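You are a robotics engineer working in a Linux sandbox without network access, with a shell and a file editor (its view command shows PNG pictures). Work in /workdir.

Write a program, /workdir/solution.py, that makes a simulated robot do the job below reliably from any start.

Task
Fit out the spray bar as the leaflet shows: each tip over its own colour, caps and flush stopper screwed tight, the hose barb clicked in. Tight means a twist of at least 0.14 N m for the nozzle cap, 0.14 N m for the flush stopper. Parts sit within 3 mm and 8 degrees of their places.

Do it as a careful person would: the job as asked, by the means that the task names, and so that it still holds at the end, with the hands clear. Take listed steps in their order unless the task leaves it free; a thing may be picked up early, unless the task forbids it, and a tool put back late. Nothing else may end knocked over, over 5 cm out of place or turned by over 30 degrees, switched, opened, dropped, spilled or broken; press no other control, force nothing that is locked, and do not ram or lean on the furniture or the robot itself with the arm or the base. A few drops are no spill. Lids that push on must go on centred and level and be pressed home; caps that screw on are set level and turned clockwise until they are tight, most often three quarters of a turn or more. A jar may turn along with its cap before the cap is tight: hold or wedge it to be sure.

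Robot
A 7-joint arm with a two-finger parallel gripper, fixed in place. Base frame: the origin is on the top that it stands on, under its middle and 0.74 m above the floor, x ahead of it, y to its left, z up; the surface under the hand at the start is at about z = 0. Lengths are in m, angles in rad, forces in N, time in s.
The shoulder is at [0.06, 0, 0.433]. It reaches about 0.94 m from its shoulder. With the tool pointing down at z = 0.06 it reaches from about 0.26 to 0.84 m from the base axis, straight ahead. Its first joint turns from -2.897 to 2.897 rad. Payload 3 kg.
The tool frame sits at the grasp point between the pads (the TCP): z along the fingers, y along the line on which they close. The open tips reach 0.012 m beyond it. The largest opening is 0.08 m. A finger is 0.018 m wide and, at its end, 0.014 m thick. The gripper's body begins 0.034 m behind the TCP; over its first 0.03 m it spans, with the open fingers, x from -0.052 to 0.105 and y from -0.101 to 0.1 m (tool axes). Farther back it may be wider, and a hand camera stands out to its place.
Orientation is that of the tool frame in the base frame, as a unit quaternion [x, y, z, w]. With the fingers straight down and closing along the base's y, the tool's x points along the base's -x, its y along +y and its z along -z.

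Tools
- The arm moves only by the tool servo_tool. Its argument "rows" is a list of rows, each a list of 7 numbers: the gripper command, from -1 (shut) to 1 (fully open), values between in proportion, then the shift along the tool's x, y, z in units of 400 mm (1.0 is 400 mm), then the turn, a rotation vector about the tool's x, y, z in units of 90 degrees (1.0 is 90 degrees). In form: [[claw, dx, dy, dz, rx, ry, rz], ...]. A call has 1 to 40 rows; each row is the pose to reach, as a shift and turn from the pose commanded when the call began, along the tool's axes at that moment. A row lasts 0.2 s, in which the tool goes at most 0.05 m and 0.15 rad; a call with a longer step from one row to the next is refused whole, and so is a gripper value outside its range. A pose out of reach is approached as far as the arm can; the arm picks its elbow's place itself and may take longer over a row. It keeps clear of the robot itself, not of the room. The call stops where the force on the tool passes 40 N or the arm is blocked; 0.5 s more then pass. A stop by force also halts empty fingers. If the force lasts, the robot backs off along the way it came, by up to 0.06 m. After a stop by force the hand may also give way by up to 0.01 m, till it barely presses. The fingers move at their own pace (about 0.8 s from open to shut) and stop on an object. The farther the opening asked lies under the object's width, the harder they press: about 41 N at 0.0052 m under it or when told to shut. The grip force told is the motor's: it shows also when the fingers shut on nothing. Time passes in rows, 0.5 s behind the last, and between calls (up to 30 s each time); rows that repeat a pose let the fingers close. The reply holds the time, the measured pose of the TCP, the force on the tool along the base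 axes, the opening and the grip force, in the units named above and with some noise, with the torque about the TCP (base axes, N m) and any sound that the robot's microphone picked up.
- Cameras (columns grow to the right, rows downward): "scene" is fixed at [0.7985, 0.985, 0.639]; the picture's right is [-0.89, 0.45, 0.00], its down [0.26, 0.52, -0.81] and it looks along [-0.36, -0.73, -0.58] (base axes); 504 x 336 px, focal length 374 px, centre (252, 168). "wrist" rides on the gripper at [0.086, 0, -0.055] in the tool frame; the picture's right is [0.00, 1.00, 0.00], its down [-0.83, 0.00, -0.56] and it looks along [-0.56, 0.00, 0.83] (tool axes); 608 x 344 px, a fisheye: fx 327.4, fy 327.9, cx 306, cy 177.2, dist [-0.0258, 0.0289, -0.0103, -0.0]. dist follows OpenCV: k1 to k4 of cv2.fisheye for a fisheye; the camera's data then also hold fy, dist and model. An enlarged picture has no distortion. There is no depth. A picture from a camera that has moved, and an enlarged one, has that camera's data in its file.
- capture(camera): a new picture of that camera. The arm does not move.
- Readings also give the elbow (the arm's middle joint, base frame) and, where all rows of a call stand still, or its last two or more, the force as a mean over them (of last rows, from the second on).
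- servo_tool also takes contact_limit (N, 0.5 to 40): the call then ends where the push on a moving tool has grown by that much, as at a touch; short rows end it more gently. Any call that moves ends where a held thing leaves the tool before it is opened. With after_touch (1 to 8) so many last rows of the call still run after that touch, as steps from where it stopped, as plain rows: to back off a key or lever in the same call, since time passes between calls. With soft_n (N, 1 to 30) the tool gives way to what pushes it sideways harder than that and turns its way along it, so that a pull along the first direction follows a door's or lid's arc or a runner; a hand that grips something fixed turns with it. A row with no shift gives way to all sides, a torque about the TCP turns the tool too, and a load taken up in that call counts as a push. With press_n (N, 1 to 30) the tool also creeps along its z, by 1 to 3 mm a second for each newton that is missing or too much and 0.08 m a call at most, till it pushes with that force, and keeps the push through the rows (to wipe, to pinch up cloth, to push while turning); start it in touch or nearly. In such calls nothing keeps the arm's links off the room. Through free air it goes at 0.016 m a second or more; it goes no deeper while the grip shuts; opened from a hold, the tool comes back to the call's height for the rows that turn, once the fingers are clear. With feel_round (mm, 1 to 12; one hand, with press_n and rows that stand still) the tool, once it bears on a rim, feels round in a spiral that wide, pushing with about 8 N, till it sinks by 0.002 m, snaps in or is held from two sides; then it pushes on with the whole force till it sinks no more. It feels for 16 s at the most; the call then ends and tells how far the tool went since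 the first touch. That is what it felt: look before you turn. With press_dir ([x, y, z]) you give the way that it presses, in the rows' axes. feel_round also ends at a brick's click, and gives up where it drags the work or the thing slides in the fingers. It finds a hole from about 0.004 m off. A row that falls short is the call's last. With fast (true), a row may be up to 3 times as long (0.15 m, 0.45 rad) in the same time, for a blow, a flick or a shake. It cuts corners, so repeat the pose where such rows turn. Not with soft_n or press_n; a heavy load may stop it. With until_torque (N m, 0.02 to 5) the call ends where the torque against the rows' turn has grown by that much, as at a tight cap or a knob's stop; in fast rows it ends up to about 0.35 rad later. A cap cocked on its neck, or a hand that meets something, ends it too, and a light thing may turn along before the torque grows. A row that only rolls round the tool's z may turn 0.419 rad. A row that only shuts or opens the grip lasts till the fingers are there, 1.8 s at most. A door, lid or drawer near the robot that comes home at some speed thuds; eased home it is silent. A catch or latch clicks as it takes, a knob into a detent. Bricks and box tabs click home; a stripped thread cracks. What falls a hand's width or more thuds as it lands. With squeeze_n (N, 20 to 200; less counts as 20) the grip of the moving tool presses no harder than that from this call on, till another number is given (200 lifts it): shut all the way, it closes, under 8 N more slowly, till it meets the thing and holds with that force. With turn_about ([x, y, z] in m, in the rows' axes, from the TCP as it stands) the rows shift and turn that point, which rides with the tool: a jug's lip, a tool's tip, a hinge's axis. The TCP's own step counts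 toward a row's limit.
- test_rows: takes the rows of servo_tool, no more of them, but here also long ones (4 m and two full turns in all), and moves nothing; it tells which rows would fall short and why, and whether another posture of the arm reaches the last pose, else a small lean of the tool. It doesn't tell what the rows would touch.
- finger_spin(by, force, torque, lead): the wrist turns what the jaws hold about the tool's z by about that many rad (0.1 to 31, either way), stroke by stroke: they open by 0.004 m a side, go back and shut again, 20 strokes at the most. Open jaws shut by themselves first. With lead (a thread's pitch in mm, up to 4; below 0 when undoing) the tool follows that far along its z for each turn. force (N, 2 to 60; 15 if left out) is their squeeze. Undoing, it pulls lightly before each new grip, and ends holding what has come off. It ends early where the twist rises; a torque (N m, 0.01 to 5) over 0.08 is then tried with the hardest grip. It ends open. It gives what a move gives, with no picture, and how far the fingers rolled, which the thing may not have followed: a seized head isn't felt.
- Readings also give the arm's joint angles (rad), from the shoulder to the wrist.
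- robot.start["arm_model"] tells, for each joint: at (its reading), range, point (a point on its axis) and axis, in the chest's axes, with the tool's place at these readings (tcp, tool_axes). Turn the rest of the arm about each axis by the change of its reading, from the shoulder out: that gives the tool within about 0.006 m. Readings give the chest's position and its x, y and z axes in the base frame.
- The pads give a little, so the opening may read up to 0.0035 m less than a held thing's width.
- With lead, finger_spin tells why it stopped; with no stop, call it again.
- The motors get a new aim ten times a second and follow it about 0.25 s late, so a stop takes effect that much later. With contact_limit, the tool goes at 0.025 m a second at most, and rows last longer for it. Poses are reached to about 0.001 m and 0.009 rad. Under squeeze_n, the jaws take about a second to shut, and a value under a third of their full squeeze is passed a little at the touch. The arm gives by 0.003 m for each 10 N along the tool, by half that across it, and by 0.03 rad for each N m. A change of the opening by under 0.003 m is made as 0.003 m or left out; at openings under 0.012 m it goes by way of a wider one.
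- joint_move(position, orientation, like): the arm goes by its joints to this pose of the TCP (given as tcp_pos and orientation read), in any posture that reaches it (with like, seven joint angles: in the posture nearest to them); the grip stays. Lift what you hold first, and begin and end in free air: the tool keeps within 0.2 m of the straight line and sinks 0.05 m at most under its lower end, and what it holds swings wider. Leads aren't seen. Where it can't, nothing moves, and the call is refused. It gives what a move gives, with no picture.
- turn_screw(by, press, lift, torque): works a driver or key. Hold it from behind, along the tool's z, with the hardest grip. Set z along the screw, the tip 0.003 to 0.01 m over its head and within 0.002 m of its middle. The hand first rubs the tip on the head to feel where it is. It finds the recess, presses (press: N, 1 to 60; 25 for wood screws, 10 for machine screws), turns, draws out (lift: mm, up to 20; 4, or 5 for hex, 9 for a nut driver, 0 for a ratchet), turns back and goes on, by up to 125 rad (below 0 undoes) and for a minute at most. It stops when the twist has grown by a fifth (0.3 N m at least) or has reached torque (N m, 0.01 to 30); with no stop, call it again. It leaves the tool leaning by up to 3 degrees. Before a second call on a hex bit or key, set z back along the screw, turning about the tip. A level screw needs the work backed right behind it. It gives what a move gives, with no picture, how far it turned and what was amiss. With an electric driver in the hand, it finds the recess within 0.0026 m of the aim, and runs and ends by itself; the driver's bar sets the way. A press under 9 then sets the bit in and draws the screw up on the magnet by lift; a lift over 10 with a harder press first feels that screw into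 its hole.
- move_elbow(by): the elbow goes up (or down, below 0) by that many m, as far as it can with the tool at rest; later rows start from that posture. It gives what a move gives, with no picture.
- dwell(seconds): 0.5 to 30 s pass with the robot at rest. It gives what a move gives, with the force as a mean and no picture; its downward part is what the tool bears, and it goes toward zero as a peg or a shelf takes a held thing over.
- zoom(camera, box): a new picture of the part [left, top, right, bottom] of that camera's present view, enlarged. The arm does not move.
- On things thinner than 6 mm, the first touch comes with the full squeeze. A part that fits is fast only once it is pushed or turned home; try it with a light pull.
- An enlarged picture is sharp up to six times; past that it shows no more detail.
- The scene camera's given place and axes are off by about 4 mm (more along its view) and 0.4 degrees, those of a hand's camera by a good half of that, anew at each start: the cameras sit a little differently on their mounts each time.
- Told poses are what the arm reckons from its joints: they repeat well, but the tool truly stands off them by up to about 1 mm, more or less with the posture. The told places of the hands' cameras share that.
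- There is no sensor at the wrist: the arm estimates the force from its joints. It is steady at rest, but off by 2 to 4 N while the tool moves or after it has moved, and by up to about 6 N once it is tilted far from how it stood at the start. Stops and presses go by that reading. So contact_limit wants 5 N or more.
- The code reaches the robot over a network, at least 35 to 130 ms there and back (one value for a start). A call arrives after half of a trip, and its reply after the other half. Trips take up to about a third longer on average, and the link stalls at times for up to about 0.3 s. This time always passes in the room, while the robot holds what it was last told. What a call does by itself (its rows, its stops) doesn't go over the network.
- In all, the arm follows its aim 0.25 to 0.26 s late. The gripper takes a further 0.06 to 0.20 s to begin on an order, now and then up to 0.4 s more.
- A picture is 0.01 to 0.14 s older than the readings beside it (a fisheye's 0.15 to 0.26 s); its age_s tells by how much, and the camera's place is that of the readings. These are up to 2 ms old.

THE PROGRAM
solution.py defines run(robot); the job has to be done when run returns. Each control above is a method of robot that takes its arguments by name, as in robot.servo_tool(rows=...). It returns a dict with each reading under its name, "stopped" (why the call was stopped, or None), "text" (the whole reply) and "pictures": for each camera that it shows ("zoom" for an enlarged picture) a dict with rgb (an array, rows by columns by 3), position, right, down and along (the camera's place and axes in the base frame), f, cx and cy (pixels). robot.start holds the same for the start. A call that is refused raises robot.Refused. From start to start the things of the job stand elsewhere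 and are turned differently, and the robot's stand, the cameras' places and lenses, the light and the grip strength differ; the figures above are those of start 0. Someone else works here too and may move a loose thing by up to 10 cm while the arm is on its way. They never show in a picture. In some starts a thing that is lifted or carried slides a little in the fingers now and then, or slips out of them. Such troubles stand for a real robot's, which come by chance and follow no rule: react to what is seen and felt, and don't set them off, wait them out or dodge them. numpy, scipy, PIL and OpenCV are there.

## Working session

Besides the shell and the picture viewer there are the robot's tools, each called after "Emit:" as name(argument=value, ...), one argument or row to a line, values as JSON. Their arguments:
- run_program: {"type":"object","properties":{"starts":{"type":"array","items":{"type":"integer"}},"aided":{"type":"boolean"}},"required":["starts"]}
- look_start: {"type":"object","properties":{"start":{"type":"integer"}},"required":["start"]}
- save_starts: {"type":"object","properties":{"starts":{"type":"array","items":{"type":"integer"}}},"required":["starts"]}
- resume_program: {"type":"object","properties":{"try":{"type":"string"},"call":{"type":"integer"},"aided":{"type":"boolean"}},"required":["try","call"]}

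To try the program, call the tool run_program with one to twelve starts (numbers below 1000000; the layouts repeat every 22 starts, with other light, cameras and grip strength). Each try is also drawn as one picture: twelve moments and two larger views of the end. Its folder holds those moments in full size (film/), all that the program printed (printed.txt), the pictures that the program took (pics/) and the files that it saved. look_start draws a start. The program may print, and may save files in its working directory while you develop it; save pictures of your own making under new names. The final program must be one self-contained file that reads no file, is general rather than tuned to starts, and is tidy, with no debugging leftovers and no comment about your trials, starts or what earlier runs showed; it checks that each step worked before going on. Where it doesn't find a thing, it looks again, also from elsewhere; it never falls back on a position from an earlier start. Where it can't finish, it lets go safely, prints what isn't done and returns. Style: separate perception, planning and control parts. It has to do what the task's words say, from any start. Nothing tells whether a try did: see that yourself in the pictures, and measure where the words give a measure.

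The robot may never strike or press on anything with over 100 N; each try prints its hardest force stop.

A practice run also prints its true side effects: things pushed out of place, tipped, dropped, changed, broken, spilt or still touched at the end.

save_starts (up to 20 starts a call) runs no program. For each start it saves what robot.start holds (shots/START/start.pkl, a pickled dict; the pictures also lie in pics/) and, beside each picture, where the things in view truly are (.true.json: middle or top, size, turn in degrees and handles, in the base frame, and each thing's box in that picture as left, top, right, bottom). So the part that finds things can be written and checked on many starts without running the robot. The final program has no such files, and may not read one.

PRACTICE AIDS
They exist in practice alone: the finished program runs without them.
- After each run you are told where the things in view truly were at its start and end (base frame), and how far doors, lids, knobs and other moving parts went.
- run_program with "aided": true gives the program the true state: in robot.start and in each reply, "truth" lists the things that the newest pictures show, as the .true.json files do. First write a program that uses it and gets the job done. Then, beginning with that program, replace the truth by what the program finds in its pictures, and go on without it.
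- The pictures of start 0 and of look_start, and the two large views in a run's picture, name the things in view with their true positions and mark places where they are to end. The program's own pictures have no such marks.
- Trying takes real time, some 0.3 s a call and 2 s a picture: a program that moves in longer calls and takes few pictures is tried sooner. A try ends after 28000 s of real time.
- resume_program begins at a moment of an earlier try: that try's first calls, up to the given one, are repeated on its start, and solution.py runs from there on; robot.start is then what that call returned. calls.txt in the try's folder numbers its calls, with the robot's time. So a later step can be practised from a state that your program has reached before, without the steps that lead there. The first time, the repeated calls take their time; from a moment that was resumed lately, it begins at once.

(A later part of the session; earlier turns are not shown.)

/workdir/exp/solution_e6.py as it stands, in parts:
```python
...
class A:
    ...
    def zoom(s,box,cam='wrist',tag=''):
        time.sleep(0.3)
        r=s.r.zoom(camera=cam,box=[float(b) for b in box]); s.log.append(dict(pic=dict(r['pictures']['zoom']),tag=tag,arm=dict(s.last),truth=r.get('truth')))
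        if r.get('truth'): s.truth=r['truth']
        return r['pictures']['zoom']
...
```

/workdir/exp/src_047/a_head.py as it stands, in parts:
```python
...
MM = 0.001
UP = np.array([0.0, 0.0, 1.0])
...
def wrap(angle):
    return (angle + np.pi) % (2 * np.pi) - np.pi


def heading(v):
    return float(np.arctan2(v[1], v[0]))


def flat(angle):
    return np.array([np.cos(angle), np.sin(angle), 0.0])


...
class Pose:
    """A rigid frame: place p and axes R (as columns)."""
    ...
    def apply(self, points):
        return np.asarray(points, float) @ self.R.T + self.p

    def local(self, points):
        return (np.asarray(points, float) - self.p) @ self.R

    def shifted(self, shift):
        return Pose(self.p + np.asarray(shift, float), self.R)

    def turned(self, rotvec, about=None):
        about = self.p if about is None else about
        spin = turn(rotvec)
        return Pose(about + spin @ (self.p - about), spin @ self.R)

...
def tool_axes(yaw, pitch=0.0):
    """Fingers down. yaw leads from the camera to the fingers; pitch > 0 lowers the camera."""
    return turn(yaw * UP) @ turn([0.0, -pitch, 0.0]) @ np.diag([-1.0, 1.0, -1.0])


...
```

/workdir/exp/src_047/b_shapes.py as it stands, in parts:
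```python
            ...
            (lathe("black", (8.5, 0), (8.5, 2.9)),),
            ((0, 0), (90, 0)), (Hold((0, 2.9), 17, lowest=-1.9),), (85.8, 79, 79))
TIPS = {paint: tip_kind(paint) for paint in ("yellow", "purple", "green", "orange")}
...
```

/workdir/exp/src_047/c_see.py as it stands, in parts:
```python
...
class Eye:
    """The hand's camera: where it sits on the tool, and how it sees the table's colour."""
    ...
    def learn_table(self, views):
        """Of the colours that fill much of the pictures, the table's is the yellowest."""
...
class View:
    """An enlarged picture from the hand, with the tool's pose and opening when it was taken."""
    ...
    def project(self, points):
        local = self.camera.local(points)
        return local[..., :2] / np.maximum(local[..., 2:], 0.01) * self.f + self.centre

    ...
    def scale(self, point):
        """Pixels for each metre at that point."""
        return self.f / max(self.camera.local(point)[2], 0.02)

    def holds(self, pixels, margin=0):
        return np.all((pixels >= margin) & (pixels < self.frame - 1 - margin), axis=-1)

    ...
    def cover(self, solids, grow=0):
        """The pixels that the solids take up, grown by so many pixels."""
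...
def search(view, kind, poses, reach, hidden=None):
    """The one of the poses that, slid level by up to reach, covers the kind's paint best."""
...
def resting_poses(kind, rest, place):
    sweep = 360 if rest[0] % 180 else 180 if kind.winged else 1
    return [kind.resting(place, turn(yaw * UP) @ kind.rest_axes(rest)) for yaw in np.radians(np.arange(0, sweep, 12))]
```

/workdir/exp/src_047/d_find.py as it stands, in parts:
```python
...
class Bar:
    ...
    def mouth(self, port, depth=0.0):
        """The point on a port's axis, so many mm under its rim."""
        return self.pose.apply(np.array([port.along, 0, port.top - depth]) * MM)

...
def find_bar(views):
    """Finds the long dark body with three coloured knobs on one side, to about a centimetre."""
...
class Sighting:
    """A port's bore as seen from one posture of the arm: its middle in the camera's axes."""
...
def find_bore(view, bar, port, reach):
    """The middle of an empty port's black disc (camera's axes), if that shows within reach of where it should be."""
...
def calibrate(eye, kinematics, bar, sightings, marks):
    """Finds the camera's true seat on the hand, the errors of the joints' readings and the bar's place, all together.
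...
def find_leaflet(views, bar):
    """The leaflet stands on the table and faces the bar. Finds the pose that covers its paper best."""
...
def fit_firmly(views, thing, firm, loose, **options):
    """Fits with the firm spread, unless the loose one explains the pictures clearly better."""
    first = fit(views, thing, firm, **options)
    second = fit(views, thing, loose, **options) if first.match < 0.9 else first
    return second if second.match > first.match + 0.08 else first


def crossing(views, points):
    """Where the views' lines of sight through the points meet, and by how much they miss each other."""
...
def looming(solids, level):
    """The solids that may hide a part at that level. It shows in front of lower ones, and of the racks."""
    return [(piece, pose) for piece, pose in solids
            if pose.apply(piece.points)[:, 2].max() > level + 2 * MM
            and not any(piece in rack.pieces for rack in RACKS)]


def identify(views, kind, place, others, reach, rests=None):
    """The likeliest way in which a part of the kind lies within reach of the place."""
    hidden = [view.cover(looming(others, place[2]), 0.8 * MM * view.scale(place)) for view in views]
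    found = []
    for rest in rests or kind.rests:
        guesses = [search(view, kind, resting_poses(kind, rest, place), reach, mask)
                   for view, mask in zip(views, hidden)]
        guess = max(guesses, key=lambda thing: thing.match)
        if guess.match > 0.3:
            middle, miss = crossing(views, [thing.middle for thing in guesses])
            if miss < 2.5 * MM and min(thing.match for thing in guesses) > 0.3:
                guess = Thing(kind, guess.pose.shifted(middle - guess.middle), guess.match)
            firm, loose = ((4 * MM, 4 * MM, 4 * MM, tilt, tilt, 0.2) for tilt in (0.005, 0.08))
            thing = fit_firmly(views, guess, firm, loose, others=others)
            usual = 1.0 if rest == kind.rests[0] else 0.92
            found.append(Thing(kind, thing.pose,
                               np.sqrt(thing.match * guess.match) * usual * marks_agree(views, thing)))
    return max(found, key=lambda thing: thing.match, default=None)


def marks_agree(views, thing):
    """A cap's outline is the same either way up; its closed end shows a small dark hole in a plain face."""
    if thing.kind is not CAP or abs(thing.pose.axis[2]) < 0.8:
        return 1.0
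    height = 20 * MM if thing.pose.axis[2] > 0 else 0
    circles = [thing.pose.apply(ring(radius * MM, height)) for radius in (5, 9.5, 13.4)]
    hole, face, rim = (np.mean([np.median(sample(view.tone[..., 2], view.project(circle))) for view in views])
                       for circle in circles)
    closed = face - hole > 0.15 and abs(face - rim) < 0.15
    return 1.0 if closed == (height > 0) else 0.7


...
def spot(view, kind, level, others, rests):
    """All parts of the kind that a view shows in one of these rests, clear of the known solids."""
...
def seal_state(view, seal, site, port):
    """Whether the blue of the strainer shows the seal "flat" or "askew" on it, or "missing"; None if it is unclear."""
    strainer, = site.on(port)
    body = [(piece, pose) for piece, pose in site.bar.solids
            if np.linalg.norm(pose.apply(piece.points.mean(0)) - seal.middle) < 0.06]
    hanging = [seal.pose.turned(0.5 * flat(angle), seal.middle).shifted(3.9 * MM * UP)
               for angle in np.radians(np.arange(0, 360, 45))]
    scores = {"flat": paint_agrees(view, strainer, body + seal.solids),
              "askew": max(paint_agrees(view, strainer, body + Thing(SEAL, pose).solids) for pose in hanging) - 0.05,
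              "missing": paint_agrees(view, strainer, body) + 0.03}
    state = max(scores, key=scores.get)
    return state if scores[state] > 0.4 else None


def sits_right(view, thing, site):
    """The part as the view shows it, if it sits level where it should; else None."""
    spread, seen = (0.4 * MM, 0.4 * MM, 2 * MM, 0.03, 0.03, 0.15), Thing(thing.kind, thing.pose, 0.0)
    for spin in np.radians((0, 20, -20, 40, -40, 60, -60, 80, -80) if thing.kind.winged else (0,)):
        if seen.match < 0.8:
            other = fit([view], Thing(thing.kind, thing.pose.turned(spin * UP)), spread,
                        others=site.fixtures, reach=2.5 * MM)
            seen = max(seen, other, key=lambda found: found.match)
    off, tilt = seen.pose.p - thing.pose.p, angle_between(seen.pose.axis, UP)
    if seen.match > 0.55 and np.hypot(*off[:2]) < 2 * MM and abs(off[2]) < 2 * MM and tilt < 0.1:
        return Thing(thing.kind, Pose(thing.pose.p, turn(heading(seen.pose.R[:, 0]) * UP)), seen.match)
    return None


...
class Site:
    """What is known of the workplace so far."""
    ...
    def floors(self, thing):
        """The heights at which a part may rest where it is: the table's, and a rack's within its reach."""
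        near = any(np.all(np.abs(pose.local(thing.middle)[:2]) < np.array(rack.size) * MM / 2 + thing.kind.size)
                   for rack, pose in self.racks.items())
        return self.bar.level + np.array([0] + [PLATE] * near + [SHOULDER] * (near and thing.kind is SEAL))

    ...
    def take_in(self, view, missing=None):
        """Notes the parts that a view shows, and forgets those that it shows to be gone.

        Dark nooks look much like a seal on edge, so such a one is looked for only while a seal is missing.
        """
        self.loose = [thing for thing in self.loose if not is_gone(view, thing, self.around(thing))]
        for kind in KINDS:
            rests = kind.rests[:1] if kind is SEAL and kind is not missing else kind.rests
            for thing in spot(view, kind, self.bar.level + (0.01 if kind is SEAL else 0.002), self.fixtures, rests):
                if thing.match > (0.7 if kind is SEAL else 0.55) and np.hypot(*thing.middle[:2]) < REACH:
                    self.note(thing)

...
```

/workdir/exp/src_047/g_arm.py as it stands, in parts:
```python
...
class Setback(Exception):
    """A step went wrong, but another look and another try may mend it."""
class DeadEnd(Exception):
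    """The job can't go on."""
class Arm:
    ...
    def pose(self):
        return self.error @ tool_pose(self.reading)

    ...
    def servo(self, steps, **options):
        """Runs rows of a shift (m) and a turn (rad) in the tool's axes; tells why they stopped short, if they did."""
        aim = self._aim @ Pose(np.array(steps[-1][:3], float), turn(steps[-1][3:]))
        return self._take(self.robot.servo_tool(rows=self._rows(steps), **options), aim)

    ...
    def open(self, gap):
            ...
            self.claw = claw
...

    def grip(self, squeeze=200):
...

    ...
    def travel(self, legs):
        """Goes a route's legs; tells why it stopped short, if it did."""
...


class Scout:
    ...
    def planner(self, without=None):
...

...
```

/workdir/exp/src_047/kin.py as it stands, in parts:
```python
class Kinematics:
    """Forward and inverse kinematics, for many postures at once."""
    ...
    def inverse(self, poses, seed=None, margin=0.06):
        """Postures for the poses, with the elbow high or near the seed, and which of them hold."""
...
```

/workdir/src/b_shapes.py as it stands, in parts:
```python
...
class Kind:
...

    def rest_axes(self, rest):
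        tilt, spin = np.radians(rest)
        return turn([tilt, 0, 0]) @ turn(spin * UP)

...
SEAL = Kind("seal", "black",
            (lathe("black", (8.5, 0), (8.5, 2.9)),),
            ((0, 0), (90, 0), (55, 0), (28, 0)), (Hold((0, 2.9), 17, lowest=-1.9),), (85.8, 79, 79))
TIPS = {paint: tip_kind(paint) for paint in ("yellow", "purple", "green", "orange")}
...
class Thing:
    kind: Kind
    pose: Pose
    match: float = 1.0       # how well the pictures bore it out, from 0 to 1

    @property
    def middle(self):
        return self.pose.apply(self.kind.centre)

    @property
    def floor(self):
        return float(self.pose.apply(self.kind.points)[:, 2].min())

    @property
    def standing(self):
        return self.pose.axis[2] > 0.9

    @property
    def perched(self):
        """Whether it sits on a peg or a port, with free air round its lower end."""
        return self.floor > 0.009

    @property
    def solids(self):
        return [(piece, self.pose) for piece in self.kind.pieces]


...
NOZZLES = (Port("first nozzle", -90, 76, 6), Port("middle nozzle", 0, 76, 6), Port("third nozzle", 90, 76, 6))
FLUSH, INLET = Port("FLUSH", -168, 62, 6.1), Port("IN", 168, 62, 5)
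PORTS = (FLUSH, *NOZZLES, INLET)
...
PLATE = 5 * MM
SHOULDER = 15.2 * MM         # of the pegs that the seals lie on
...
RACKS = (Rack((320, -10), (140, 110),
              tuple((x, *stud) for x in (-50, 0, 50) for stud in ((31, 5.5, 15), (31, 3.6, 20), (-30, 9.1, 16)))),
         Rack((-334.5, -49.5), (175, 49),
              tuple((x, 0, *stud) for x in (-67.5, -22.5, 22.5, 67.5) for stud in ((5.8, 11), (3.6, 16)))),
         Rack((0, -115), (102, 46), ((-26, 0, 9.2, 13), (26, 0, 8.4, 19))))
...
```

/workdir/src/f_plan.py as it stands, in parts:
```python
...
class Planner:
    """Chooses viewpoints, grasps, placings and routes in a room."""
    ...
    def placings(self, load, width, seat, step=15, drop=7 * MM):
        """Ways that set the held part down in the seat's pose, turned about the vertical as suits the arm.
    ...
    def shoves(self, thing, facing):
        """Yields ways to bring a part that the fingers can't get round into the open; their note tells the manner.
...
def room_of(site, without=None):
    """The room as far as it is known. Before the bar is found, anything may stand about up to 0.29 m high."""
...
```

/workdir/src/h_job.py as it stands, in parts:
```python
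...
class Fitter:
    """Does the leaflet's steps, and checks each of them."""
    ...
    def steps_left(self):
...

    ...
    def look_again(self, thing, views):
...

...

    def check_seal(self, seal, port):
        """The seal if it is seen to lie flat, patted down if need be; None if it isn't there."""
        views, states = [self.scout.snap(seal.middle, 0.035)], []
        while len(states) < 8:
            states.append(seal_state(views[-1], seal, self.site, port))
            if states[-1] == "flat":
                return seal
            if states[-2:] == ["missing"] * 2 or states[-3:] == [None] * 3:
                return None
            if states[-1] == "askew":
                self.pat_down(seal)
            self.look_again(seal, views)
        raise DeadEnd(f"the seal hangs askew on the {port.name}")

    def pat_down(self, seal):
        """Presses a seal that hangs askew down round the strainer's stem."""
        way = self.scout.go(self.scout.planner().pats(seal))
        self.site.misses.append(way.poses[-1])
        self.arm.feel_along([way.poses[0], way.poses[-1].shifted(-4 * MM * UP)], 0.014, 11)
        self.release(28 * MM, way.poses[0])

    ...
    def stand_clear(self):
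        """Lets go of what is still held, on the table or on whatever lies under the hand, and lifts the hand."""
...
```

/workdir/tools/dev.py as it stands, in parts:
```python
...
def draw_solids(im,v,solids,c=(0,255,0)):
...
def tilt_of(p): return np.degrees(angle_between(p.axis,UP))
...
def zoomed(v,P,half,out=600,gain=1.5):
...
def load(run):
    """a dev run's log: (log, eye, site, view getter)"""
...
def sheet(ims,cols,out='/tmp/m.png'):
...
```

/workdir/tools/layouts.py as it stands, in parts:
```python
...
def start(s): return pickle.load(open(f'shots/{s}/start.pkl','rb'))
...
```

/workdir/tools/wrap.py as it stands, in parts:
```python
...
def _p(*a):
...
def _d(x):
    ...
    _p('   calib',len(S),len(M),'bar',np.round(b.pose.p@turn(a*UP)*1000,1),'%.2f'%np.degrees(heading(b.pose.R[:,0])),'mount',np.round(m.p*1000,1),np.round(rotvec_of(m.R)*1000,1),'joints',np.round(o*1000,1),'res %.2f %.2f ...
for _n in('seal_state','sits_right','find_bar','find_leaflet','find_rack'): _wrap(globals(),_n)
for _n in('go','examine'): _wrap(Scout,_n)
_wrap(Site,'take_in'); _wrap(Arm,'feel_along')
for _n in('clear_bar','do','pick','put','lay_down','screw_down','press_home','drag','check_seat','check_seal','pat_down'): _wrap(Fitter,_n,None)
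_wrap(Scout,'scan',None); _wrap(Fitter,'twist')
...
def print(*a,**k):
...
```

```bash
cd /workdir && export PYTHONPATH=$PYTHONPATH:. && cat > /tmp/e1.py <<'EOF'
from tools.ed import sub
sub('b_shapes.py',
"((0, 0), (90, 0), (55, 0), (28, 0)), (Hold","((0, 0), (90, 0)), (Hold",
'''    def rest_axes(self, rest):''','''    @property
    def slants(self):
        """Tilts and spins in which it may lean on something; a plain ring is the same either way up."""
        tilts = (28, 55) if len(self.pieces) == 1 else (28, 55, 128, 152)
        return tuple(itertools.product(tilts, (0, 45, 90, 135) if self.winged else (0,)))

    def rest_axes(self, rest):''')
sub('d_find.py',
('def identify(','def marks_agree'),'''def identify(views, kind, place, others, reach, rests=None):
    """The likeliest way in which a part of the kind lies within reach of the place.

    If no rests are given, its usual ones are tried; if none of these fits well, it may lean on something.
    """
    def lying(rest):
        guesses = [search(view, kind, resting_poses(kind, rest, place), reach, mask)
                   for view, mask in zip(views, hidden)]
        guess = max(guesses, key=lambda thing: thing.match)
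        if guess.match <= 0.3:
            return None
        middle, miss = crossing(views, [thing.middle for thing in guesses])
        if miss < 2.5 * MM and min(thing.match for thing in guesses) > 0.3:
            guess = Thing(kind, guess.pose.shifted(middle - guess.middle), guess.match)
        tilts = (0.005, 0.08) if rest in kind.rests else (0.12, 0.25)
        thing = fit_firmly(views, guess, *((4 * MM, 4 * MM, 4 * MM, tilt, tilt, 0.2) for tilt in tilts), others=others)
        usual = 1.0 if rest == kind.rests[0] else 0.92 if rest in kind.rests else 0.86
        return Thing(kind, thing.pose, np.sqrt(thing.match * guess.match) * usual * marks_agree(views, thing))

    hidden = [view.cover(looming(others, place[2]), 0.8 * MM * view.scale(place)) for view in views]
    found = list(filter(None, map(lying, rests or kind.rests)))
    if not rests and all(thing.match < 0.72 for thing in found):
        found += filter(None, map(lying, kind.slants))
    return max(found, key=lambda thing: thing.match, default=None)


''')
EOF
python3 /tmp/e1.py
cat >> tools/dev.py <<'EOF'
def clean(run):
    """a clean run's pictures as views (uncalibrated): site, eye, {n: view}"""
    import json
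    r='runs/'+run; start=pickle.load(open('shots/0/start.pkl','rb')); eye=Eye(start); V={}
    c=json.load(open(r+'/pics/000_wrist.json'))
    for f in sorted(glob.glob(r+'/pics/*zoom.json')):
        c=json.load(open(f)); cam=Pose(np.array(c['position']),Rotation.from_matrix(np.array([c[k] for k in('right','down','along')]).T).as_matrix())
        v=View(dict(rgb=cv2.imread(f[:-4]+'png')[...,::-1],f=c['f'],cx=c['cx'],cy=c['cy']),cam@eye.told.inverse(),0.08,eye); v.n=int(f.split('/')[-1].split('_')[0]); V[v.n]=v
    W=list(V.values()); eye.learn_table(W[:2]); site=Site(); site.bar=find_bar(W[:5]); site.leaflet=find_leaflet(W[:5],site.bar)
    S=[]
    for v in W[5:24]:
        if v.f<1000: continue
        p=min(PORTS,key=lambda p:np.linalg.norm(v.project(site.bar.mouth(p))-v.frame/2)); s=find_bore(v,site.bar,p,15*MM)
        if s is not None: S.append(Sighting(p,v,np.array(start['joint angles']),s))
    eye.mount,_,site.bar,res=calibrate(eye,Kinematics(start),site.bar,S,[])
    site.racks={k:Pose(site.bar.pose.apply(np.append(k.place,0)*MM),site.bar.pose.R) for k in RACKS}
    return site,eye,V
EOF
cat > /tmp/t.py <<'EOF'
exec(open('tools/dev.py').read())
site,eye,V=clean('048_start240')
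print(site.bar.pose.p,len(V),list(V)[-30:])
pegs=[site.racks[RACKS[0]].apply(np.array([x,31,15])*MM) for x in(-50,0,50)]; print(np.round(pegs,3))
for n in list(V)[-24:]:
    v=V[n]
    if not any(v.holds(v.project(p),10) for p in pegs): continue
    t=time.time(); T=spot(v,SEAL,0.01,site.fixtures,None)
    print(n,round(v.f),[(np.round(x.middle*1000),round(tilt_of(x.pose)),round(x.match,2)) for x in T],'%.1fs'%(time.time()-t))
EOF
OPENBLAS_NUM_THREADS=1 python3 /tmp/t.py
```

```text
[ 0.5051  0.2009 -0.    ] 97 [257, 261, 263, 267, 271, 273, 276, 279, 281, 283, 286, 291, 294, 296, 298, 300, 304, 307, 309, 311, 313, 316, 318, 320, 323, 326, 328, 331, 333, 336]
[[0.681 0.406 0.015]
 [0.717 0.442 0.015]
 [0.752 0.477 0.015]]
276 460 [(array([686., 408.,  15.]), 57, np.float64(0.85)), (array([794., 431.,  19.]), 90, np.float64(0.55)), (array([759., 396.,  19.]), 90, np.float64(0.48)), (array([723., 362.,  19.]), 90, np.float64(0.52)), (array([610., 148.,  16.]), 27, np.float64(0.4)), (array([609., 141.,  11.]), 0, np.float64(0.45)), (array([654., 339.,  19.]), 90, np.float64(0.65))] 2.4s
281 460 [(array([684., 406.,   9.]), 0, np.float64(0.89)), (array([795., 439.,  19.]), 90, np.float64(0.48))] 1.1s
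283 823 [(array([684., 408.,  16.]), 53, np.float64(0.64)), (array([727., 362.,  18.]), 54, np.float64(0.69)), (array([762., 401.,  19.]), 90, np.float64(0.52))] 1.0s
286 823 [(array([685., 408.,  15.]), 84, np.float64(0.83)), (array([718., 363.,  20.]), 90, np.float64(0.43))] 1.0s
291 822 [(array([684., 408.,  15.]), 28, np.float64(0.84))] 0.6s
294 460 [(array([684., 409.,  14.]), 56, np.float64(0.83)), (array([792., 431.,  20.]), 94, np.float64(0.55)), (array([726., 365.,  19.]), 93, np.float64(0.49)), (array([756., 398.,  18.]), 51, np.float64(0.53)), (array([625., 290.,  19.]), 61, np.float64(0.56))] 1.9s
298 460 [(array([763., 390.,  18.]), 48, np.float64(0.52)), (array([684., 409.,  18.]), 90, np.float64(0.72)), (array([610., 137.,  11.]), 0, np.float64(0.63)), (array([799., 431.,  12.]), 0, np.float64(0.62)), (array([620., 292.,  19.]), 101, np.float64(0.6)), (array([755., 472.,  15.]), 34, np.float64(0.51)), (array([764., 396.,  12.]), 0, np.float64(0.67)), (array([729., 361.,  12.]), 0, np.float64(0.69)), (array([718., 435.,  19.]), 90, np.float64(0.51))] 4.3s
304 460 [(array([764., 398.,  11.]), 0, np.float64(0.46)), (array([727., 362.,  12.]), 0, np.float64(0.54)), (array([801., 433.,  12.]), 0, np.float64(0.61)), (array([724., 437.,  18.]), 53, np.float64(0.43)), (array([757., 472.,  18.]), 51, np.float64(0.46))] 2.6s
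309 460 [(array([562., 103.,  20.]), 97, np.float64(0.58)), (array([720., 360.,  11.]), 0, np.float64(0.62)), (array([715., 350.,  17.]), 56, np.float64(0.58)), (array([600., 136.,  19.]), 90, np.float64(0.52)), (array([359.,  10.,  18.]), 57, np.float64(0.7)), (array([405.,  74.,  12.]), 0, np.float64(0.4)), (array([349.,  47.,  17.]), 49, np.float64(0.61))] 2.3s
311 460 [(array([684., 408.,  15.]), 56, np.float64(0.8)), (array([791., 432.,  11.]), 0, np.float64(0.56)), (array([756., 396.,  19.]), 50, np.float64(0.54)), (array([721., 361.,  18.]), 52, np.float64(0.48)), (array([593., 257.,  11.]), 0, np.float64(0.44)), (array([623., 287.,  18.]), 97, np.float64(0.78)), (array([751., 470.,  18.]), 54, np.float64(0.44))] 2.7s
316 460 [(array([685., 407.,  10.]), 0, np.float64(0.7)), (array([572., 106.,  20.]), 48, np.float64(0.55)), (array([794., 431.,  11.]), 0, np.float64(0.59)), (array([604., 270.,  18.]), 90, np.float64(0.44)), (array([728., 359.,  12.]), 0, np.float64(0.61)), (array([759., 396.,  12.]), 0, np.float64(0.61)), (array([609., 138.,  19.]), 90, np.float64(0.47)), (array([621., 286.,  18.]), 90, np.float64(0.55)), (array([751., 471.,  16.]), 28, np.float64(0.57)), (array([719., 433.,  18.]), 44, np.float64(0.49))] 4.5s
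320 460 [(array([682., 407.,  11.]), 0, np.float64(0.96)), (array([798., 434.,  19.]), 90, np.float64(0.48)), (array([763., 402.,  19.]), 46, np.float64(0.54))] 1.1s
```

```bash
cd /workdir && export PYTHONPATH=$PYTHONPATH:. && cat > /tmp/t.py <<'EOF'
exec(open('tools/dev.py').read())
site,eye,V=clean('048_start240')
P=np.array([0.684,0.407,0.01]); print([n for n in V if V[n].f>700 and n>200 and V[n].holds(V[n].project(P),50)])
for ns in([283],[283,286],[286,291],[283,291],[283,286,291],[323,326],[323,326,328]):
    t=time.time(); x=identify([V[n] for n in ns],SEAL,P,site.fixtures,0.012)
    print(ns,np.round(x.middle*1000,1),round(x.floor*1000,1),round(tilt_of(x.pose)),np.round(x.pose.axis,2),round(x.match,2),'%.1fs'%(time.time()-t))
    if ns==[283,286,291]: keep=x
ims=[]
for n in(283,286,291):
    im,w=zoomed(V[n],keep.middle,0.022,300); draw_solids(im,w,keep.solids); ims.append(im)
sheet(ims,3)
site.loose=[keep]; kin=Kinematics(pickle.load(open('shots/0/start.pkl','rb'))); q=kin.inverse([Pose(site.bar.pose.p+0.25*UP,tool_axes(heading(site.bar.pose.p)+np.pi))])[0][0]
t=time.time()
for w in itertools.islice(Planner(kin,room_of(site,keep),q,[]).shoves(keep,heading(site.bar.pose.R[:,0])),4):
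    print(w.note,round(w.cost,1),w.gap,np.round(w.poses[-1].p*1000),np.round(w.poses[-1].axis,2),np.round((w.poses[-1].p-w.poses[-2].p)*1000),np.round((w.poses[1].p-w.poses[2].p)*1000) if w.note=='drag' else '')
print(time.time()-t)
EOF
OPENBLAS_NUM_THREADS=1 python3 /tmp/t.py
```

```text
[233, 238, 267, 271, 273, 283, 286, 291]
[283] [683.6 408.9  15.1] 7.3 55 [0.57 0.59 0.58] 0.8 0.3s
[283, 286] [684.2 408.4  16.8] 9.0 54 [0.56 0.59 0.59] 0.8 0.6s
[286, 291] [684.3 408.5  16.6] 8.9 54 [0.57 0.58 0.59] 0.84 0.6s
[283, 291] [684.2 408.4  16.5] 8.7 55 [0.57 0.59 0.57] 0.84 0.6s
[283, 286, 291] [684.2 408.4  16.6] 8.9 54 [0.56 0.58 0.58] 0.84 0.8sTraceback (most recent call last):
  File "/tmp/t.py", line 6, in <module>
    print(ns,np.round(x.middle*1000,1),round(x.floor*1000,1),round(tilt_of(x.pose)),np.round(x.pose.axis,2),round(x.match,2),'%.1fs'%(time.time()-t))
                      ^^^^^^^^
AttributeError: 'NoneType' object has no attribute 'middle'
```

View /tmp/m.png

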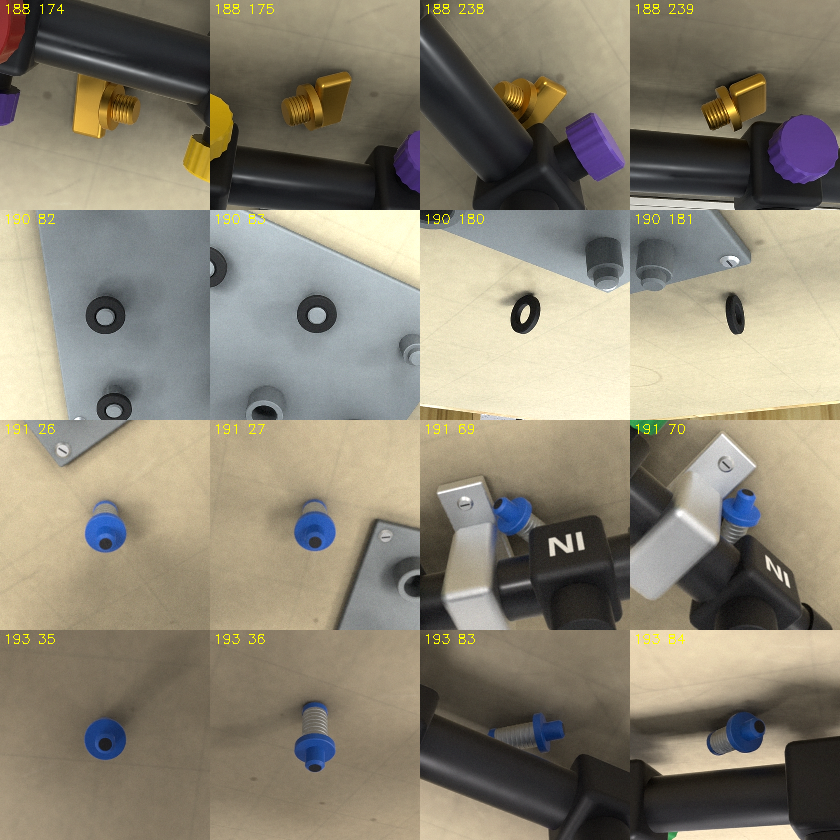

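```bash
cd /workdir && export PYTHONPATH=$PYTHONPATH:. && sed -i 's/,\[323,326\],\[323,326,328\]//; s/for ns in(\[283\],\[283,286\],\[286,291\],\[283,291\],\[283,286,291\])/for ns in([283,286,291],)/' /tmp/t.py && OPENBLAS_NUM_THREADS=1 python3 /tmp/t.py
```

```text
[233, 238, 267, 271, 273, 283, 286, 291]
[283, 286, 291] [684.2 408.4  16.6] 8.9 54 [0.56 0.58 0.58] 0.84 0.9s
push 8.6 0.0 [700. 408.  25.] [ 0.26 -0.   -0.97] [ 7. 27.  0.] 
push 9.2 0.0 [700. 408.  25.] [ 0.26 -0.   -0.97] [ 7. 27.  0.] 
push 10.7 0.0 [701. 421.  23.] [ 0.  0. -1.] [-7. 27.  0.] 
push 10.7 0.0 [701. 421.  23.] [ 0.  0. -1.] [-7. 27.  0.] 
36.77771234512329
```

View /tmp/m.png

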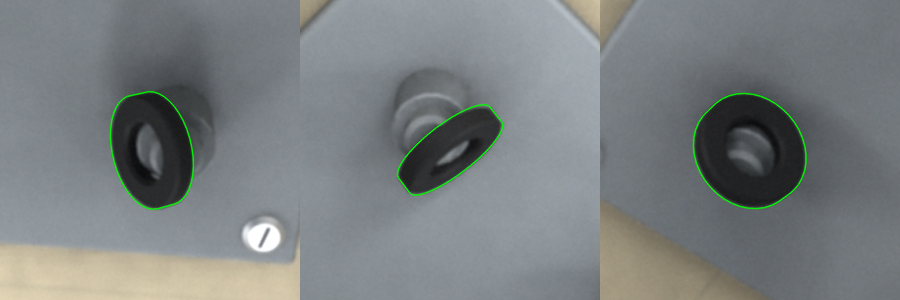

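```bash
cd /workdir && export PYTHONPATH=$PYTHONPATH:. && cat > /tmp/e2.py <<'EOF'
from tools.ed import sub
sub('d_find.py',
"[SHOULDER] * (near and thing.kind is SEAL))","[SHOULDER] * (near and thing.kind is SEAL and thing.standing))",
'''        return self.bar.level + np.array([0] + [PLATE] * near + [SHOULDER] * (near and thing.kind is SEAL and thing.standing))''',
'''        pegged = near and thing.kind is SEAL and thing.standing
        return self.bar.level + np.array([0] + [PLATE] * bool(near) + [SHOULDER] * bool(pegged))''',
'''        Dark nooks look much like a seal on edge, so such a one is looked for only while a seal is missing.''',
'''        Parts that lean, and seals on edge, are looked for only while such a one is missing: dark nooks look alike.''',
"rests = kind.rests[:1] if kind is SEAL and kind is not missing else kind.rests",
"rests = None if kind is missing else kind.rests[:1] if kind is SEAL else kind.rests",
'''    """Whether the blue of the strainer shows the seal "flat" or "askew" on it, or "missing"; None if it is unclear."""''',
'''    """Whether the blue of the strainer shows the seal "flat" or "askew" on it, or "missing"."""''',
('    hanging = [seal.pose','def sits_right'),
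'''    if paint_agrees(view, strainer, body) > 0.8:
        return "missing"
    hanging = [seal.pose.turned(0.5 * flat(angle), seal.middle).shifted(3.9 * MM * UP)
               for angle in np.radians(np.arange(0, 360, 45))]
    level, *cocked = (paint_agrees(view, strainer, body + Thing(SEAL, pose).solids) for pose in [seal.pose] + hanging)
    return "flat" if level > max(0.53, max(cocked) - 0.05) else "askew"


''')
sub('h_job.py',
('    def check_seal(','    def pat_down'),
'''    def check_seal(self, seal, port):
        """The seal if it is seen from two sides to lie flat, patted down if need be; else None."""
        views = []
        for pats in range(4):
            if pats:
                self.pat_down(seal)
            for _ in range(2):
                self.look_again(seal, views)
            states = {seal_state(view, seal, self.site, port) for view in views[-2:]}
            if states in ({"flat"}, {"missing"}):
                break
        return seal if states == {"flat"} else None

''')
sub('/workdir/tools/wrap.py',"'press_home','drag',","'press_home','shove','drag','nip','push',",
"for _n in('seal_state','sits_right'","""_pa=paint_agrees
def paint_agrees(*a):
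    r=_pa(*a); _S.setdefault('pa',[]).append(r); return r
_ss=seal_state
def seal_state(view,seal,site,port):
    _S['pa']=[]; r=_ss(view,seal,site,port); a=_S['pa']; _p('   seal_state',_d(view),port.name,'->',r,'bare %.2f'%a[0],'flat %.2f cocked %.2f'%(a[1],max(a[2:])) if len(a)>1 else ''); return r
for _n in('sits_right'""")
EOF
python3 /tmp/e2.py
cat > tools/stress.py <<'EOF'

# ======================= development only: forced drops
_MAXSET=1000
_pick0=Fitter.pick; _RNG=None; _skip=set(); _TODO={}
def _pick(self,thing,grasps):
    global _RNG
    if _RNG is None:
        _RNG=np.random.default_rng(int(abs(self.arm.robot.start['tcp_pos'][0])*1e6))
        for key,n in(('strainer',2),('seal',2),('tip',2),('cap',1)):
            for k in _RNG.permutation(3)[:n]: _TODO[key,NOZZLES[k]]=1
        _TODO['barb',INLET]=_TODO['stopper',FLUSH]=1
    _pick0(self,thing,grasps)
    kind,port=self.steps_left()[0]; key=kind.name.split()[-1]
    if thing.kind is not kind or not _TODO.pop((key,port),0): return
    seat=self.site.seat(kind,port); arm=self.arm; u=_RNG.random(); how='lift'
    way=next(self.scout.planner().placings(arm.load,arm.gap,seat),None)
    route=way and self.scout.planner().route(way.posture,arm.gap,arm.load)
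    if route and u>0.85: arm.travel(route); how='hover'
    elif route and u>0.3:
        qs=[arm.posture]+[q for q,_ in route]; L=np.cumsum([0]+[np.abs(b-a).max()+0.3 for a,b in zip(qs,qs[1:])]); s=_RNG.random()**0.7*L[-1]; how='route'
        k=min(np.searchsorted(L,s)-1,len(route)-1); k=max(k,0); f=(s-L[k])/(L[k+1]-L[k])
        arm.travel(route[:k]+[(qs[k]+f*(qs[k+1]-qs[k]),route[k][1])])
    load=arm.load; _p('>> DROP',how,kind.name,np.round(arm.pose.p*1000),'bar frame',np.round(self.site.bar.pose.local(arm.pose.p)*1000))
    arm.open(arm.gap+8*MM); arm.servo([np.zeros(6)]*3); arm.grip(); arm.load=load
    raise Setback('DROP')
Fitter.pick=_pick
_left0=Fitter.steps_left
Fitter.steps_left=lambda self:[s for s in _left0(self) if s[1] not in _skip]
_work0=Fitter.work; _do0=Fitter.do; _tries=collections.Counter()
def _do(self,kind,port):
    if port not in self.site.unchecked:
        _tries[kind,port]+=1
        if _tries[kind,port]>7: raise DeadEnd('too many tries')
    _do0(self,kind,port)
Fitter.do=_do
def _work(self):
    while self.steps_left():
        try: _work0(self)
        except DeadEnd as e:
            kind,port=self.steps_left()[0]; _print('FAIL',kind.name,port.name,e); _p('>> FAIL',kind.name,port.name,e); _skip.add(port); self.stand_clear(); self.arm.load=None
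Fitter.work=_work
def print(*a,**k):
    if _sys._getframe(1).f_code.co_name=='work': _p('>> setback',*a)
    else: _print(*a,**k)
EOF
tools/build.sh dev tools/stress.py; awk 'length>120{print FILENAME": "FNR": "length}' src/[a-z]_*.py
```

```text
src/f_plan.py: 111: 121
src/f_plan.py: 428: 122
```

Emit:
run_program(
  starts=[242,243,244,245,246,247],
  aided=true,
)

```text
start 242: the program ran to its end; ended at 2439 s after 1338 calls; force stops 9, the hardest at 40 N; side effects: none; picture: runs/049_start242/film.png
truly, at the start (base frame, m): nozzle strainer middle [0.694, 0.371, 0.017], turned -89.0 degrees; rubber seal middle [0.682, 0.548, 0.017], turned -135.0 degrees; green nozzle tip middle [0.196, -0.02, 0.013], turned 160.0 degrees; nozzle strainer middle [0.632, 0.335, 0.017], turned 43.0 degrees; rubber seal middle [0.647, 0.513, 0.017], turned -135.0 degrees; purple nozzle tip middle [0.368, 0.1, 0.008], turned -150.0 degrees; nozzle strainer middle [0.48, 0.233, 0.017], turned 107.0 degrees; rubber seal middle [0.612, 0.477, 0.017], turned -135.0 degrees; yellow nozzle tip middle [0.41, 0.168, 0.008], turned 42.0 degrees; nozzle cap middle [0.253, -0.091, 0.01], turned 83.0 degrees; nozzle cap middle [0.246, 0.192, 0.01], turned -120.0 degrees; nozzle cap middle [0.427, 0.087, 0.01], turned 28.0 degrees; hose barb middle [0.38, 0.376, 0.009], turned -170.0 degrees; flush stopper middle [0.473, 0.451, 0.008], turned 131.0 degrees; orange nozzle tip middle [0.249, 0.016, 0.019], turned -135.0 degrees
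truly, at the end (base frame, m): green nozzle tip middle [0.498, 0.336, 0.09], turned 116.0 degrees; purple nozzle tip middle [0.435, 0.272, 0.09], turned -142.0 degrees; yellow nozzle tip middle [0.371, 0.209, 0.09], turned 58.0 degrees; nozzle cap middle [0.435, 0.272, 0.078], turned -29.0 degrees; nozzle cap middle [0.371, 0.209, 0.078], turned 91.0 degrees; nozzle cap middle [0.499, 0.336, 0.078], turned 45.0 degrees; hose barb middle [0.554, 0.391, 0.071], turned -70.0 degrees; flush stopper middle [0.316, 0.153, 0.067], turned 0.0 degrees; orange nozzle tip middle [0.249, 0.016, 0.019], turned -135.0 degrees; leaflet middle [0.682, 0.124, 0.133], turned -138.0 degrees
The spray bar is fitted out.
real 3184 s views 365

start 243: the program ran to its end; ended at 2571 s after 1376 calls; force stops 0; side effects: none; picture: runs/049_start243/film.png
truly, at the start (base frame, m): nozzle strainer middle [0.575, 0.583, 0.017], turned -137.0 degrees; rubber seal middle [0.718, 0.442, 0.017], turned -135.0 degrees; green nozzle tip middle [0.406, 0.008, 0.008], turned 60.0 degrees; nozzle strainer middle [0.571, 0.378, 0.017], turned -78.0 degrees; rubber seal middle [0.682, 0.406, 0.017], turned -135.0 degrees; purple nozzle tip middle [0.325, 0.006, 0.008], turned 106.0 degrees; nozzle strainer middle [0.684, 0.267, 0.017], turned -87.0 degrees; rubber seal middle [0.647, 0.371, 0.017], turned -135.0 degrees; yellow nozzle tip middle [0.225, -0.231, 0.008], turned -157.0 degrees; nozzle cap middle [0.362, -0.132, 0.01], turned 114.0 degrees; nozzle cap middle [0.4, -0.077, 0.01], turned -38.0 degrees; nozzle cap middle [0.46, 0.032, 0.01], turned -172.0 degrees; hose barb middle [0.465, -0.052, 0.009], turned -97.0 degrees; flush stopper middle [0.297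, 0.219, 0.008], turned 14.0 degrees; leaflet middle [0.661, -0.097, 0.133], turned -131.0 degrees; orange nozzle tip middle [0.284, -0.091, 0.019], turned -135.0 degrees
truly, at the end (base frame, m): purple nozzle tip middle [0.471, 0.166, 0.09], turned -12.0 degrees; yellow nozzle tip middle [0.407, 0.103, 0.09], turned 49.0 degrees; nozzle cap middle [0.47, 0.166, 0.078], turned 151.0 degrees; nozzle cap middle [0.407, 0.102, 0.078], turned -50.0 degrees; nozzle cap middle [0.534, 0.23, 0.078], turned -149.0 degrees; hose barb middle [0.589, 0.285, 0.071], turned 29.0 degrees; flush stopper middle [0.351, 0.047, 0.067], turned 166.0 degrees; orange nozzle tip middle [0.284, -0.091, 0.019], turned -135.0 degrees; leaflet middle [0.661, -0.097, 0.133], turned -131.0 degrees
The spray bar is fitted out.
real 3315 s views 337

start 244: the program ran to its end; ended at 1941 s after 1060 calls; force stops 0; side effects: none; picture: runs/049_start244/film.png
truly, at the start (base frame, m): nozzle strainer middle [0.605, -0.113, 0.017], turned -115.0 degrees; rubber seal middle [0.82, -0.195, 0.017], turned -180.0 degrees; green nozzle tip middle [0.196, -0.117, 0.008], turned -52.0 degrees; nozzle strainer middle [0.545, -0.055, 0.017], turned -101.0 degrees; rubber seal middle [0.77, -0.195, 0.017], turned -180.0 degrees; purple nozzle tip middle [0.3, -0.281, 0.008], turned -54.0 degrees; nozzle strainer middle [0.359, -0.267, 0.017], turned -36.0 degrees; rubber seal middle [0.72, -0.195, 0.017], turned -180.0 degrees; yellow nozzle tip middle [0.233, -0.307, 0.008], turned -39.0 degrees; nozzle cap middle [0.31, -0.375, 0.01], turned 87.0 degrees; nozzle cap middle [0.441, -0.054, 0.01], turned 125.0 degrees; nozzle cap middle [0.211, -0.399, 0.01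], turned 109.0 degrees; hose barb middle [0.662, -0.3, 0.009], turned 93.0 degrees; flush stopper middle [0.458, -0.136, 0.008], turned -81.0 degrees; leaflet middle [0.513, -0.557, 0.133], turned -170.0 degrees
truly, at the end (base frame, m): green nozzle tip middle [0.54, -0.215, 0.09], turned -66.0 degrees; purple nozzle tip middle [0.45, -0.215, 0.09], turned -2.0 degrees; yellow nozzle tip middle [0.36, -0.215, 0.09], turned -64.0 degrees; nozzle cap middle [0.54, -0.215, 0.078], turned 120.0 degrees; nozzle cap middle [0.36, -0.215, 0.078], turned 135.0 degrees; nozzle cap middle [0.45, -0.215, 0.078], turned 142.0 degrees; hose barb middle [0.618, -0.215, 0.071], turned 56.0 degrees; flush stopper middle [0.282, -0.215, 0.067], turned 150.0 degrees; orange nozzle tip middle [0.137, -0.265, 0.019], turned 180.0 degrees; leaflet middle [0.513, -0.557, 0.133], turned -170.0 degrees
The spray bar is fitted out.
real 2522 s views 254

start 245: the program ran to its end; ended at 2001 s after 1051 calls; force stops 0; side effects: none; picture: runs/049_start245/film.png
truly, at the start (base frame, m): nozzle strainer middle [0.578, 0.519, 0.017], turned 98.0 degrees; green nozzle tip middle [0.482, 0.04, 0.008], turned -177.0 degrees; nozzle strainer middle [0.525, 0.326, 0.017], turned 85.0 degrees; purple nozzle tip middle [0.256, -0.178, 0.008], turned 99.0 degrees; nozzle strainer middle [0.494, 0.285, 0.017], turned -125.0 degrees; yellow nozzle tip middle [0.49, 0.104, 0.008], turned -173.0 degrees; nozzle cap middle [0.372, 0.254, 0.01], turned 111.0 degrees; nozzle cap middle [0.311, 0.089, 0.01], turned -127.0 degrees; nozzle cap middle [0.388, -0.137, 0.01], turned -83.0 degrees; hose barb middle [0.444, 0.331, 0.009], turned 56.0 degrees; flush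 stopper middle [0.426, -0.048, 0.008], turned -171.0 degrees
truly, at the end (base frame, m): nozzle strainer middle [0.57, 0.265, 0.071], turned 42.0 degrees; green nozzle tip middle [0.482, 0.04, 0.008], turned -177.0 degrees; purple nozzle tip middle [0.505, 0.202, 0.09], turned -67.0 degrees; yellow nozzle tip middle [0.442, 0.138, 0.09], turned -128.0 degrees; nozzle cap middle [0.372, 0.254, 0.01], turned 111.0 degrees; nozzle cap middle [0.506, 0.201, 0.078], turned 45.0 degrees; nozzle cap middle [0.442, 0.138, 0.078], turned -60.0 degrees; hose barb middle [0.624, 0.32, 0.071], turned -141.0 degrees; flush stopper middle [0.387, 0.083, 0.067], turned 165.0 degrees; orange nozzle tip middle [0.32, -0.055, 0.019], turned -135.0 degrees; leaflet middle [0.663, -0.083, 0.133], turned -138.0 degrees
FAIL seal third nozzle too many tries
The spray bar is fitted out.
real 2722 s views 246

start 246: the program ran to its end; ended at 2494 s after 1281 calls; force stops 0; side effects: none; picture: runs/049_start246/film.png
truly, at the start (base frame, m): nozzle strainer middle [0.637, 0.569, 0.017], turned -58.0 degrees; green nozzle tip middle [0.4, -0.096, 0.008], turned -55.0 degrees; nozzle strainer middle [0.513, 0.325, 0.017], turned 29.0 degrees; purple nozzle tip middle [0.211, -0.199, 0.008], turned -101.0 degrees; nozzle strainer middle [0.432, 0.264, 0.017], turned 174.0 degrees; yellow nozzle tip middle [0.526, -0.024, 0.008], turned -100.0 degrees; nozzle cap middle [0.261, 0.204, 0.01], turned 90.0 degrees; nozzle cap middle [0.38, 0.024, 0.01], turned 38.0 degrees; nozzle cap middle [0.448, -0.013, 0.01], turned 48.0 degrees; hose barb middle [0.86, 0.233, 0.009], turned 116.0 degrees; flush stopper middle [0.614, 0.153, 0.008], turned -70.0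 degrees
truly, at the end (base frame, m): yellow nozzle tip middle [0.407, 0.103, 0.09], turned -100.0 degrees; nozzle cap middle [0.47, 0.166, 0.078], turned 47.0 degrees; nozzle cap middle [0.534, 0.23, 0.078], turned 47.0 degrees; nozzle cap middle [0.407, 0.102, 0.078], turned 81.0 degrees; hose barb middle [0.876, 0.323, 0.009], turned 95.0 degrees; flush stopper middle [0.351, 0.047, 0.067], turned -165.0 degrees; orange nozzle tip middle [0.284, -0.091, 0.019], turned -135.0 degrees; leaflet middle [0.733, -0.062, 0.133], turned -136.0 degrees
FAIL hose barb IN too many tries
The spray bar is fitted out.
real 3352 s views 273

start 247: the program ran to its end; ended at 2560 s after 1331 calls; force stops 4, the hardest at 46 N; side effects: none; picture: runs/049_start247/film.png
truly, at the start (base frame, m): nozzle strainer middle [0.415, 0.452, 0.017], turned -64.0 degrees; green nozzle tip middle [0.287, 0.277, 0.008], turned -111.0 degrees; nozzle strainer middle [0.523, 0.611, 0.017], turned -57.0 degrees; purple nozzle tip middle [0.365, 0.062, 0.008], turned -9.0 degrees; nozzle strainer middle [0.687, 0.259, 0.017], turned -59.0 degrees; yellow nozzle tip middle [0.35, 0.31, 0.008], turned -21.0 degrees; nozzle cap middle [0.468, 0.103, 0.01], turned -123.0 degrees; nozzle cap middle [0.334, -0.021, 0.01], turned 146.0 degrees; nozzle cap middle [0.26, 0.125, 0.01], turned -126.0 degrees; hose barb middle [0.699, 0.425, 0.009], turned -54.0 degrees; flush stopper middle [0.447, 0.402, 0.008], turned -57.0 degrees
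truly, at the end (base frame, m): nozzle strainer middle [0.498, 0.337, 0.071], turned -75.0 degrees; green nozzle tip middle [0.287, 0.277, 0.008], turned -111.0 degrees; purple nozzle tip middle [0.435, 0.273, 0.09], turned 36.0 degrees; yellow nozzle tip middle [0.371, 0.209, 0.09], turned -19.0 degrees; nozzle cap middle [0.435, 0.272, 0.078], turned -135.0 degrees; nozzle cap middle [0.371, 0.209, 0.078], turned -150.0 degrees; nozzle cap middle [0.26, 0.125, 0.01], turned -126.0 degrees; hose barb middle [0.554, 0.391, 0.071], turned 86.0 degrees; flush stopper middle [0.316, 0.153, 0.067], turned -179.0 degrees; orange nozzle tip middle [0.249, 0.016, 0.019], turned -135.0 degrees; leaflet middle [0.666, 0.029, 0.133], turned -137.0 degrees
FAIL seal third nozzle too many tries
The spray bar is fitted out.
real 3237 s views 355
```

```bash
cd /workdir && for r in 242 243 244 245 246 247; do echo == $r; grep -E "^>> (DROP|FAIL|setback|drag|nip|push|pat_down|lay_down)" runs/049_start$r/trace.txt | grep -v ": DROP" | sed 's/>> //; s/bar frame/bf/; s/ nozzle//; s/  */ /g' | sed -E 's/^(drag|nip|push|pat_down|lay_down).*/\1/; s/^setback [^:]*: /! /; s/^(DROP [a-z]+ [a-z ]+)\[[^]]*\] bf/\n\1/' | tr '\n' ';' | sed 's/;;/\n/g'; echo; done
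```

```text
== 242
;DROP lift strainer  [ 4. -60. 99.];! it doesn't sit right
DROP lift strainer  [183. -95. 100.];lay_down
DROP lift seal  [270. 20. 85.];! it slipped out of the fingers
DROP route seal  [ 62. 1. 133.];pat_down;! it slipped out of the fingers;! it doesn't sit right;! it slipped out of the fingers;! it slipped out of the fingers;! it doesn't sit right;! it slipped out of the fingers;! it doesn't sit right;! it slipped out of the fingers;pat_down
DROP lift yellow tip  [-92. -53. 80.];! it doesn't sit right
DROP hover purple tip  [ 0. 0. 146.]
DROP route cap  [-115. -82. 125.]
DROP route hose barb  [-27. 110. 160.]
DROP lift flush stopper  [151. 98. 73.];lay_down;
== 243
;DROP route strainer  [-29. -28. 130.];! stopped on the way: stopped in row 1: the held thing left the tool; the commanded pose is now the measured one;lay_down
DROP lift strainer  [368. 221. 98.];lay_down
DROP route seal  [ 2. -2. 138.];! it doesn't sit right;drag;! it slipped out of the fingers;! it slipped out of the fingers;push;push;push;push;! it can't be taken so that it fits
DROP lift seal  [ 182. -203. 74.];! it slipped out of the fingers;! it slipped out of the fingers;! it isn't where it was
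DROP route yellow tip  [-486. -90. 160.]
DROP route green tip  [-28. -47. 125.]
DROP route cap  [-154. -113. 167.]
DROP hover hose barb  [168. 6. 117.];! it doesn't sit right;lay_down
DROP lift flush stopper  [-88. 153. 76.];
== 244
;DROP lift strainer  [ 95. 160. 99.]
DROP route strainer  [ 20. 49. 167.];lay_down;! stopped on the way: stopped in row 10: the held thing left the tool; the commanded pose is now the measured one
DROP hover seal  [-90. 0. 137.]
DROP route seal  [184. -5. 200.]
DROP route yellow tip  [-175. -74. 96.];lay_down
DROP route purple tip  [-112. -58. 92.];! the fingers missed it;! it slipped out of the fingers
DROP lift cap  [-239. -183. 79.]
DROP lift hose barb  [212. -88. 74.];! it slipped out of the fingers
DROP lift flush stopper  [-0. 94. 73.];lay_down;! it doesn't screw down;
== 245
;DROP lift strainer  [50. 68. 99.]
DROP lift strainer  [50. 68. 99.];lay_down
DROP lift seal  [325. 22. 87.]
DROP lift seal  [370. 20. 89.];! no free way leads there;! no free way leads there;! no free way leads there;! no free way leads there;! no free way leads there;! no free way leads there;FAIL seal third too many tries
DROP route yellow tip  [-85. -16. 128.];! it doesn't sit right;lay_down
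DROP route hose barb  [110. 23. 179.];lay_down
DROP route flush stopper  [-232. -27. 180.];lay_down;
== 246
;DROP hover strainer  [-90. 0. 138.]
DROP route strainer  [ 39. 80. 128.];lay_down
DROP lift seal  [320. 20. 87.]
DROP route seal  [187. -10. 103.];drag;pat_down;pat_down;pat_down;! it doesn't sit right;! no free way leads there;! no free way leads there;! no free way leads there;drag
DROP hover yellow tip  [-90. -0. 146.]
DROP route purple tip  [-51. -76. 134.];! it isn't where it was
DROP lift cap  [-121. 175. 79.];! the fingers missed it
DROP lift hose barb  [ 315. -205. 76.];! no free way leads there;! no free way leads there;! no free way leads there;! no free way leads there;! no free way leads there;FAIL hose barb IN too many tries
DROP lift flush stopper  [ 108. -119. 82.];lay_down;
== 247
;DROP lift strainer  [ 168. -187. 99.];lay_down
DROP lift strainer  [360. 196. 76.];lay_down
DROP route seal  [139. -19. 206.]
DROP hover seal  [ 87. 6. 140.];! it doesn't sit right;! it isn't where it was;! stopped on the way: the force on the tool passed its limit at 46 N (the readings are from after the stop); the commanded pose is now the measured one;! stopped on the way: stopped in row 2: the force on the tool passed its limit at 40 N (the readings are from after the stop); the commanded pose is now the measured one;! the fingers missed it;push;! it slipped out of the fingers;! it doesn't sit right;! no free way leads there;lay_down;pat_down;pat_down;! it doesn't sit right;FAIL seal third too many tries
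DROP lift yellow tip  [-33. 87. 78.]
DROP route cap  [ -7. -21. 159.];! it doesn't sit right
DROP lift hose barb  [292. -87. 75.];lay_down
DROP lift flush stopper  [102. 85. 73.];lay_down;
```

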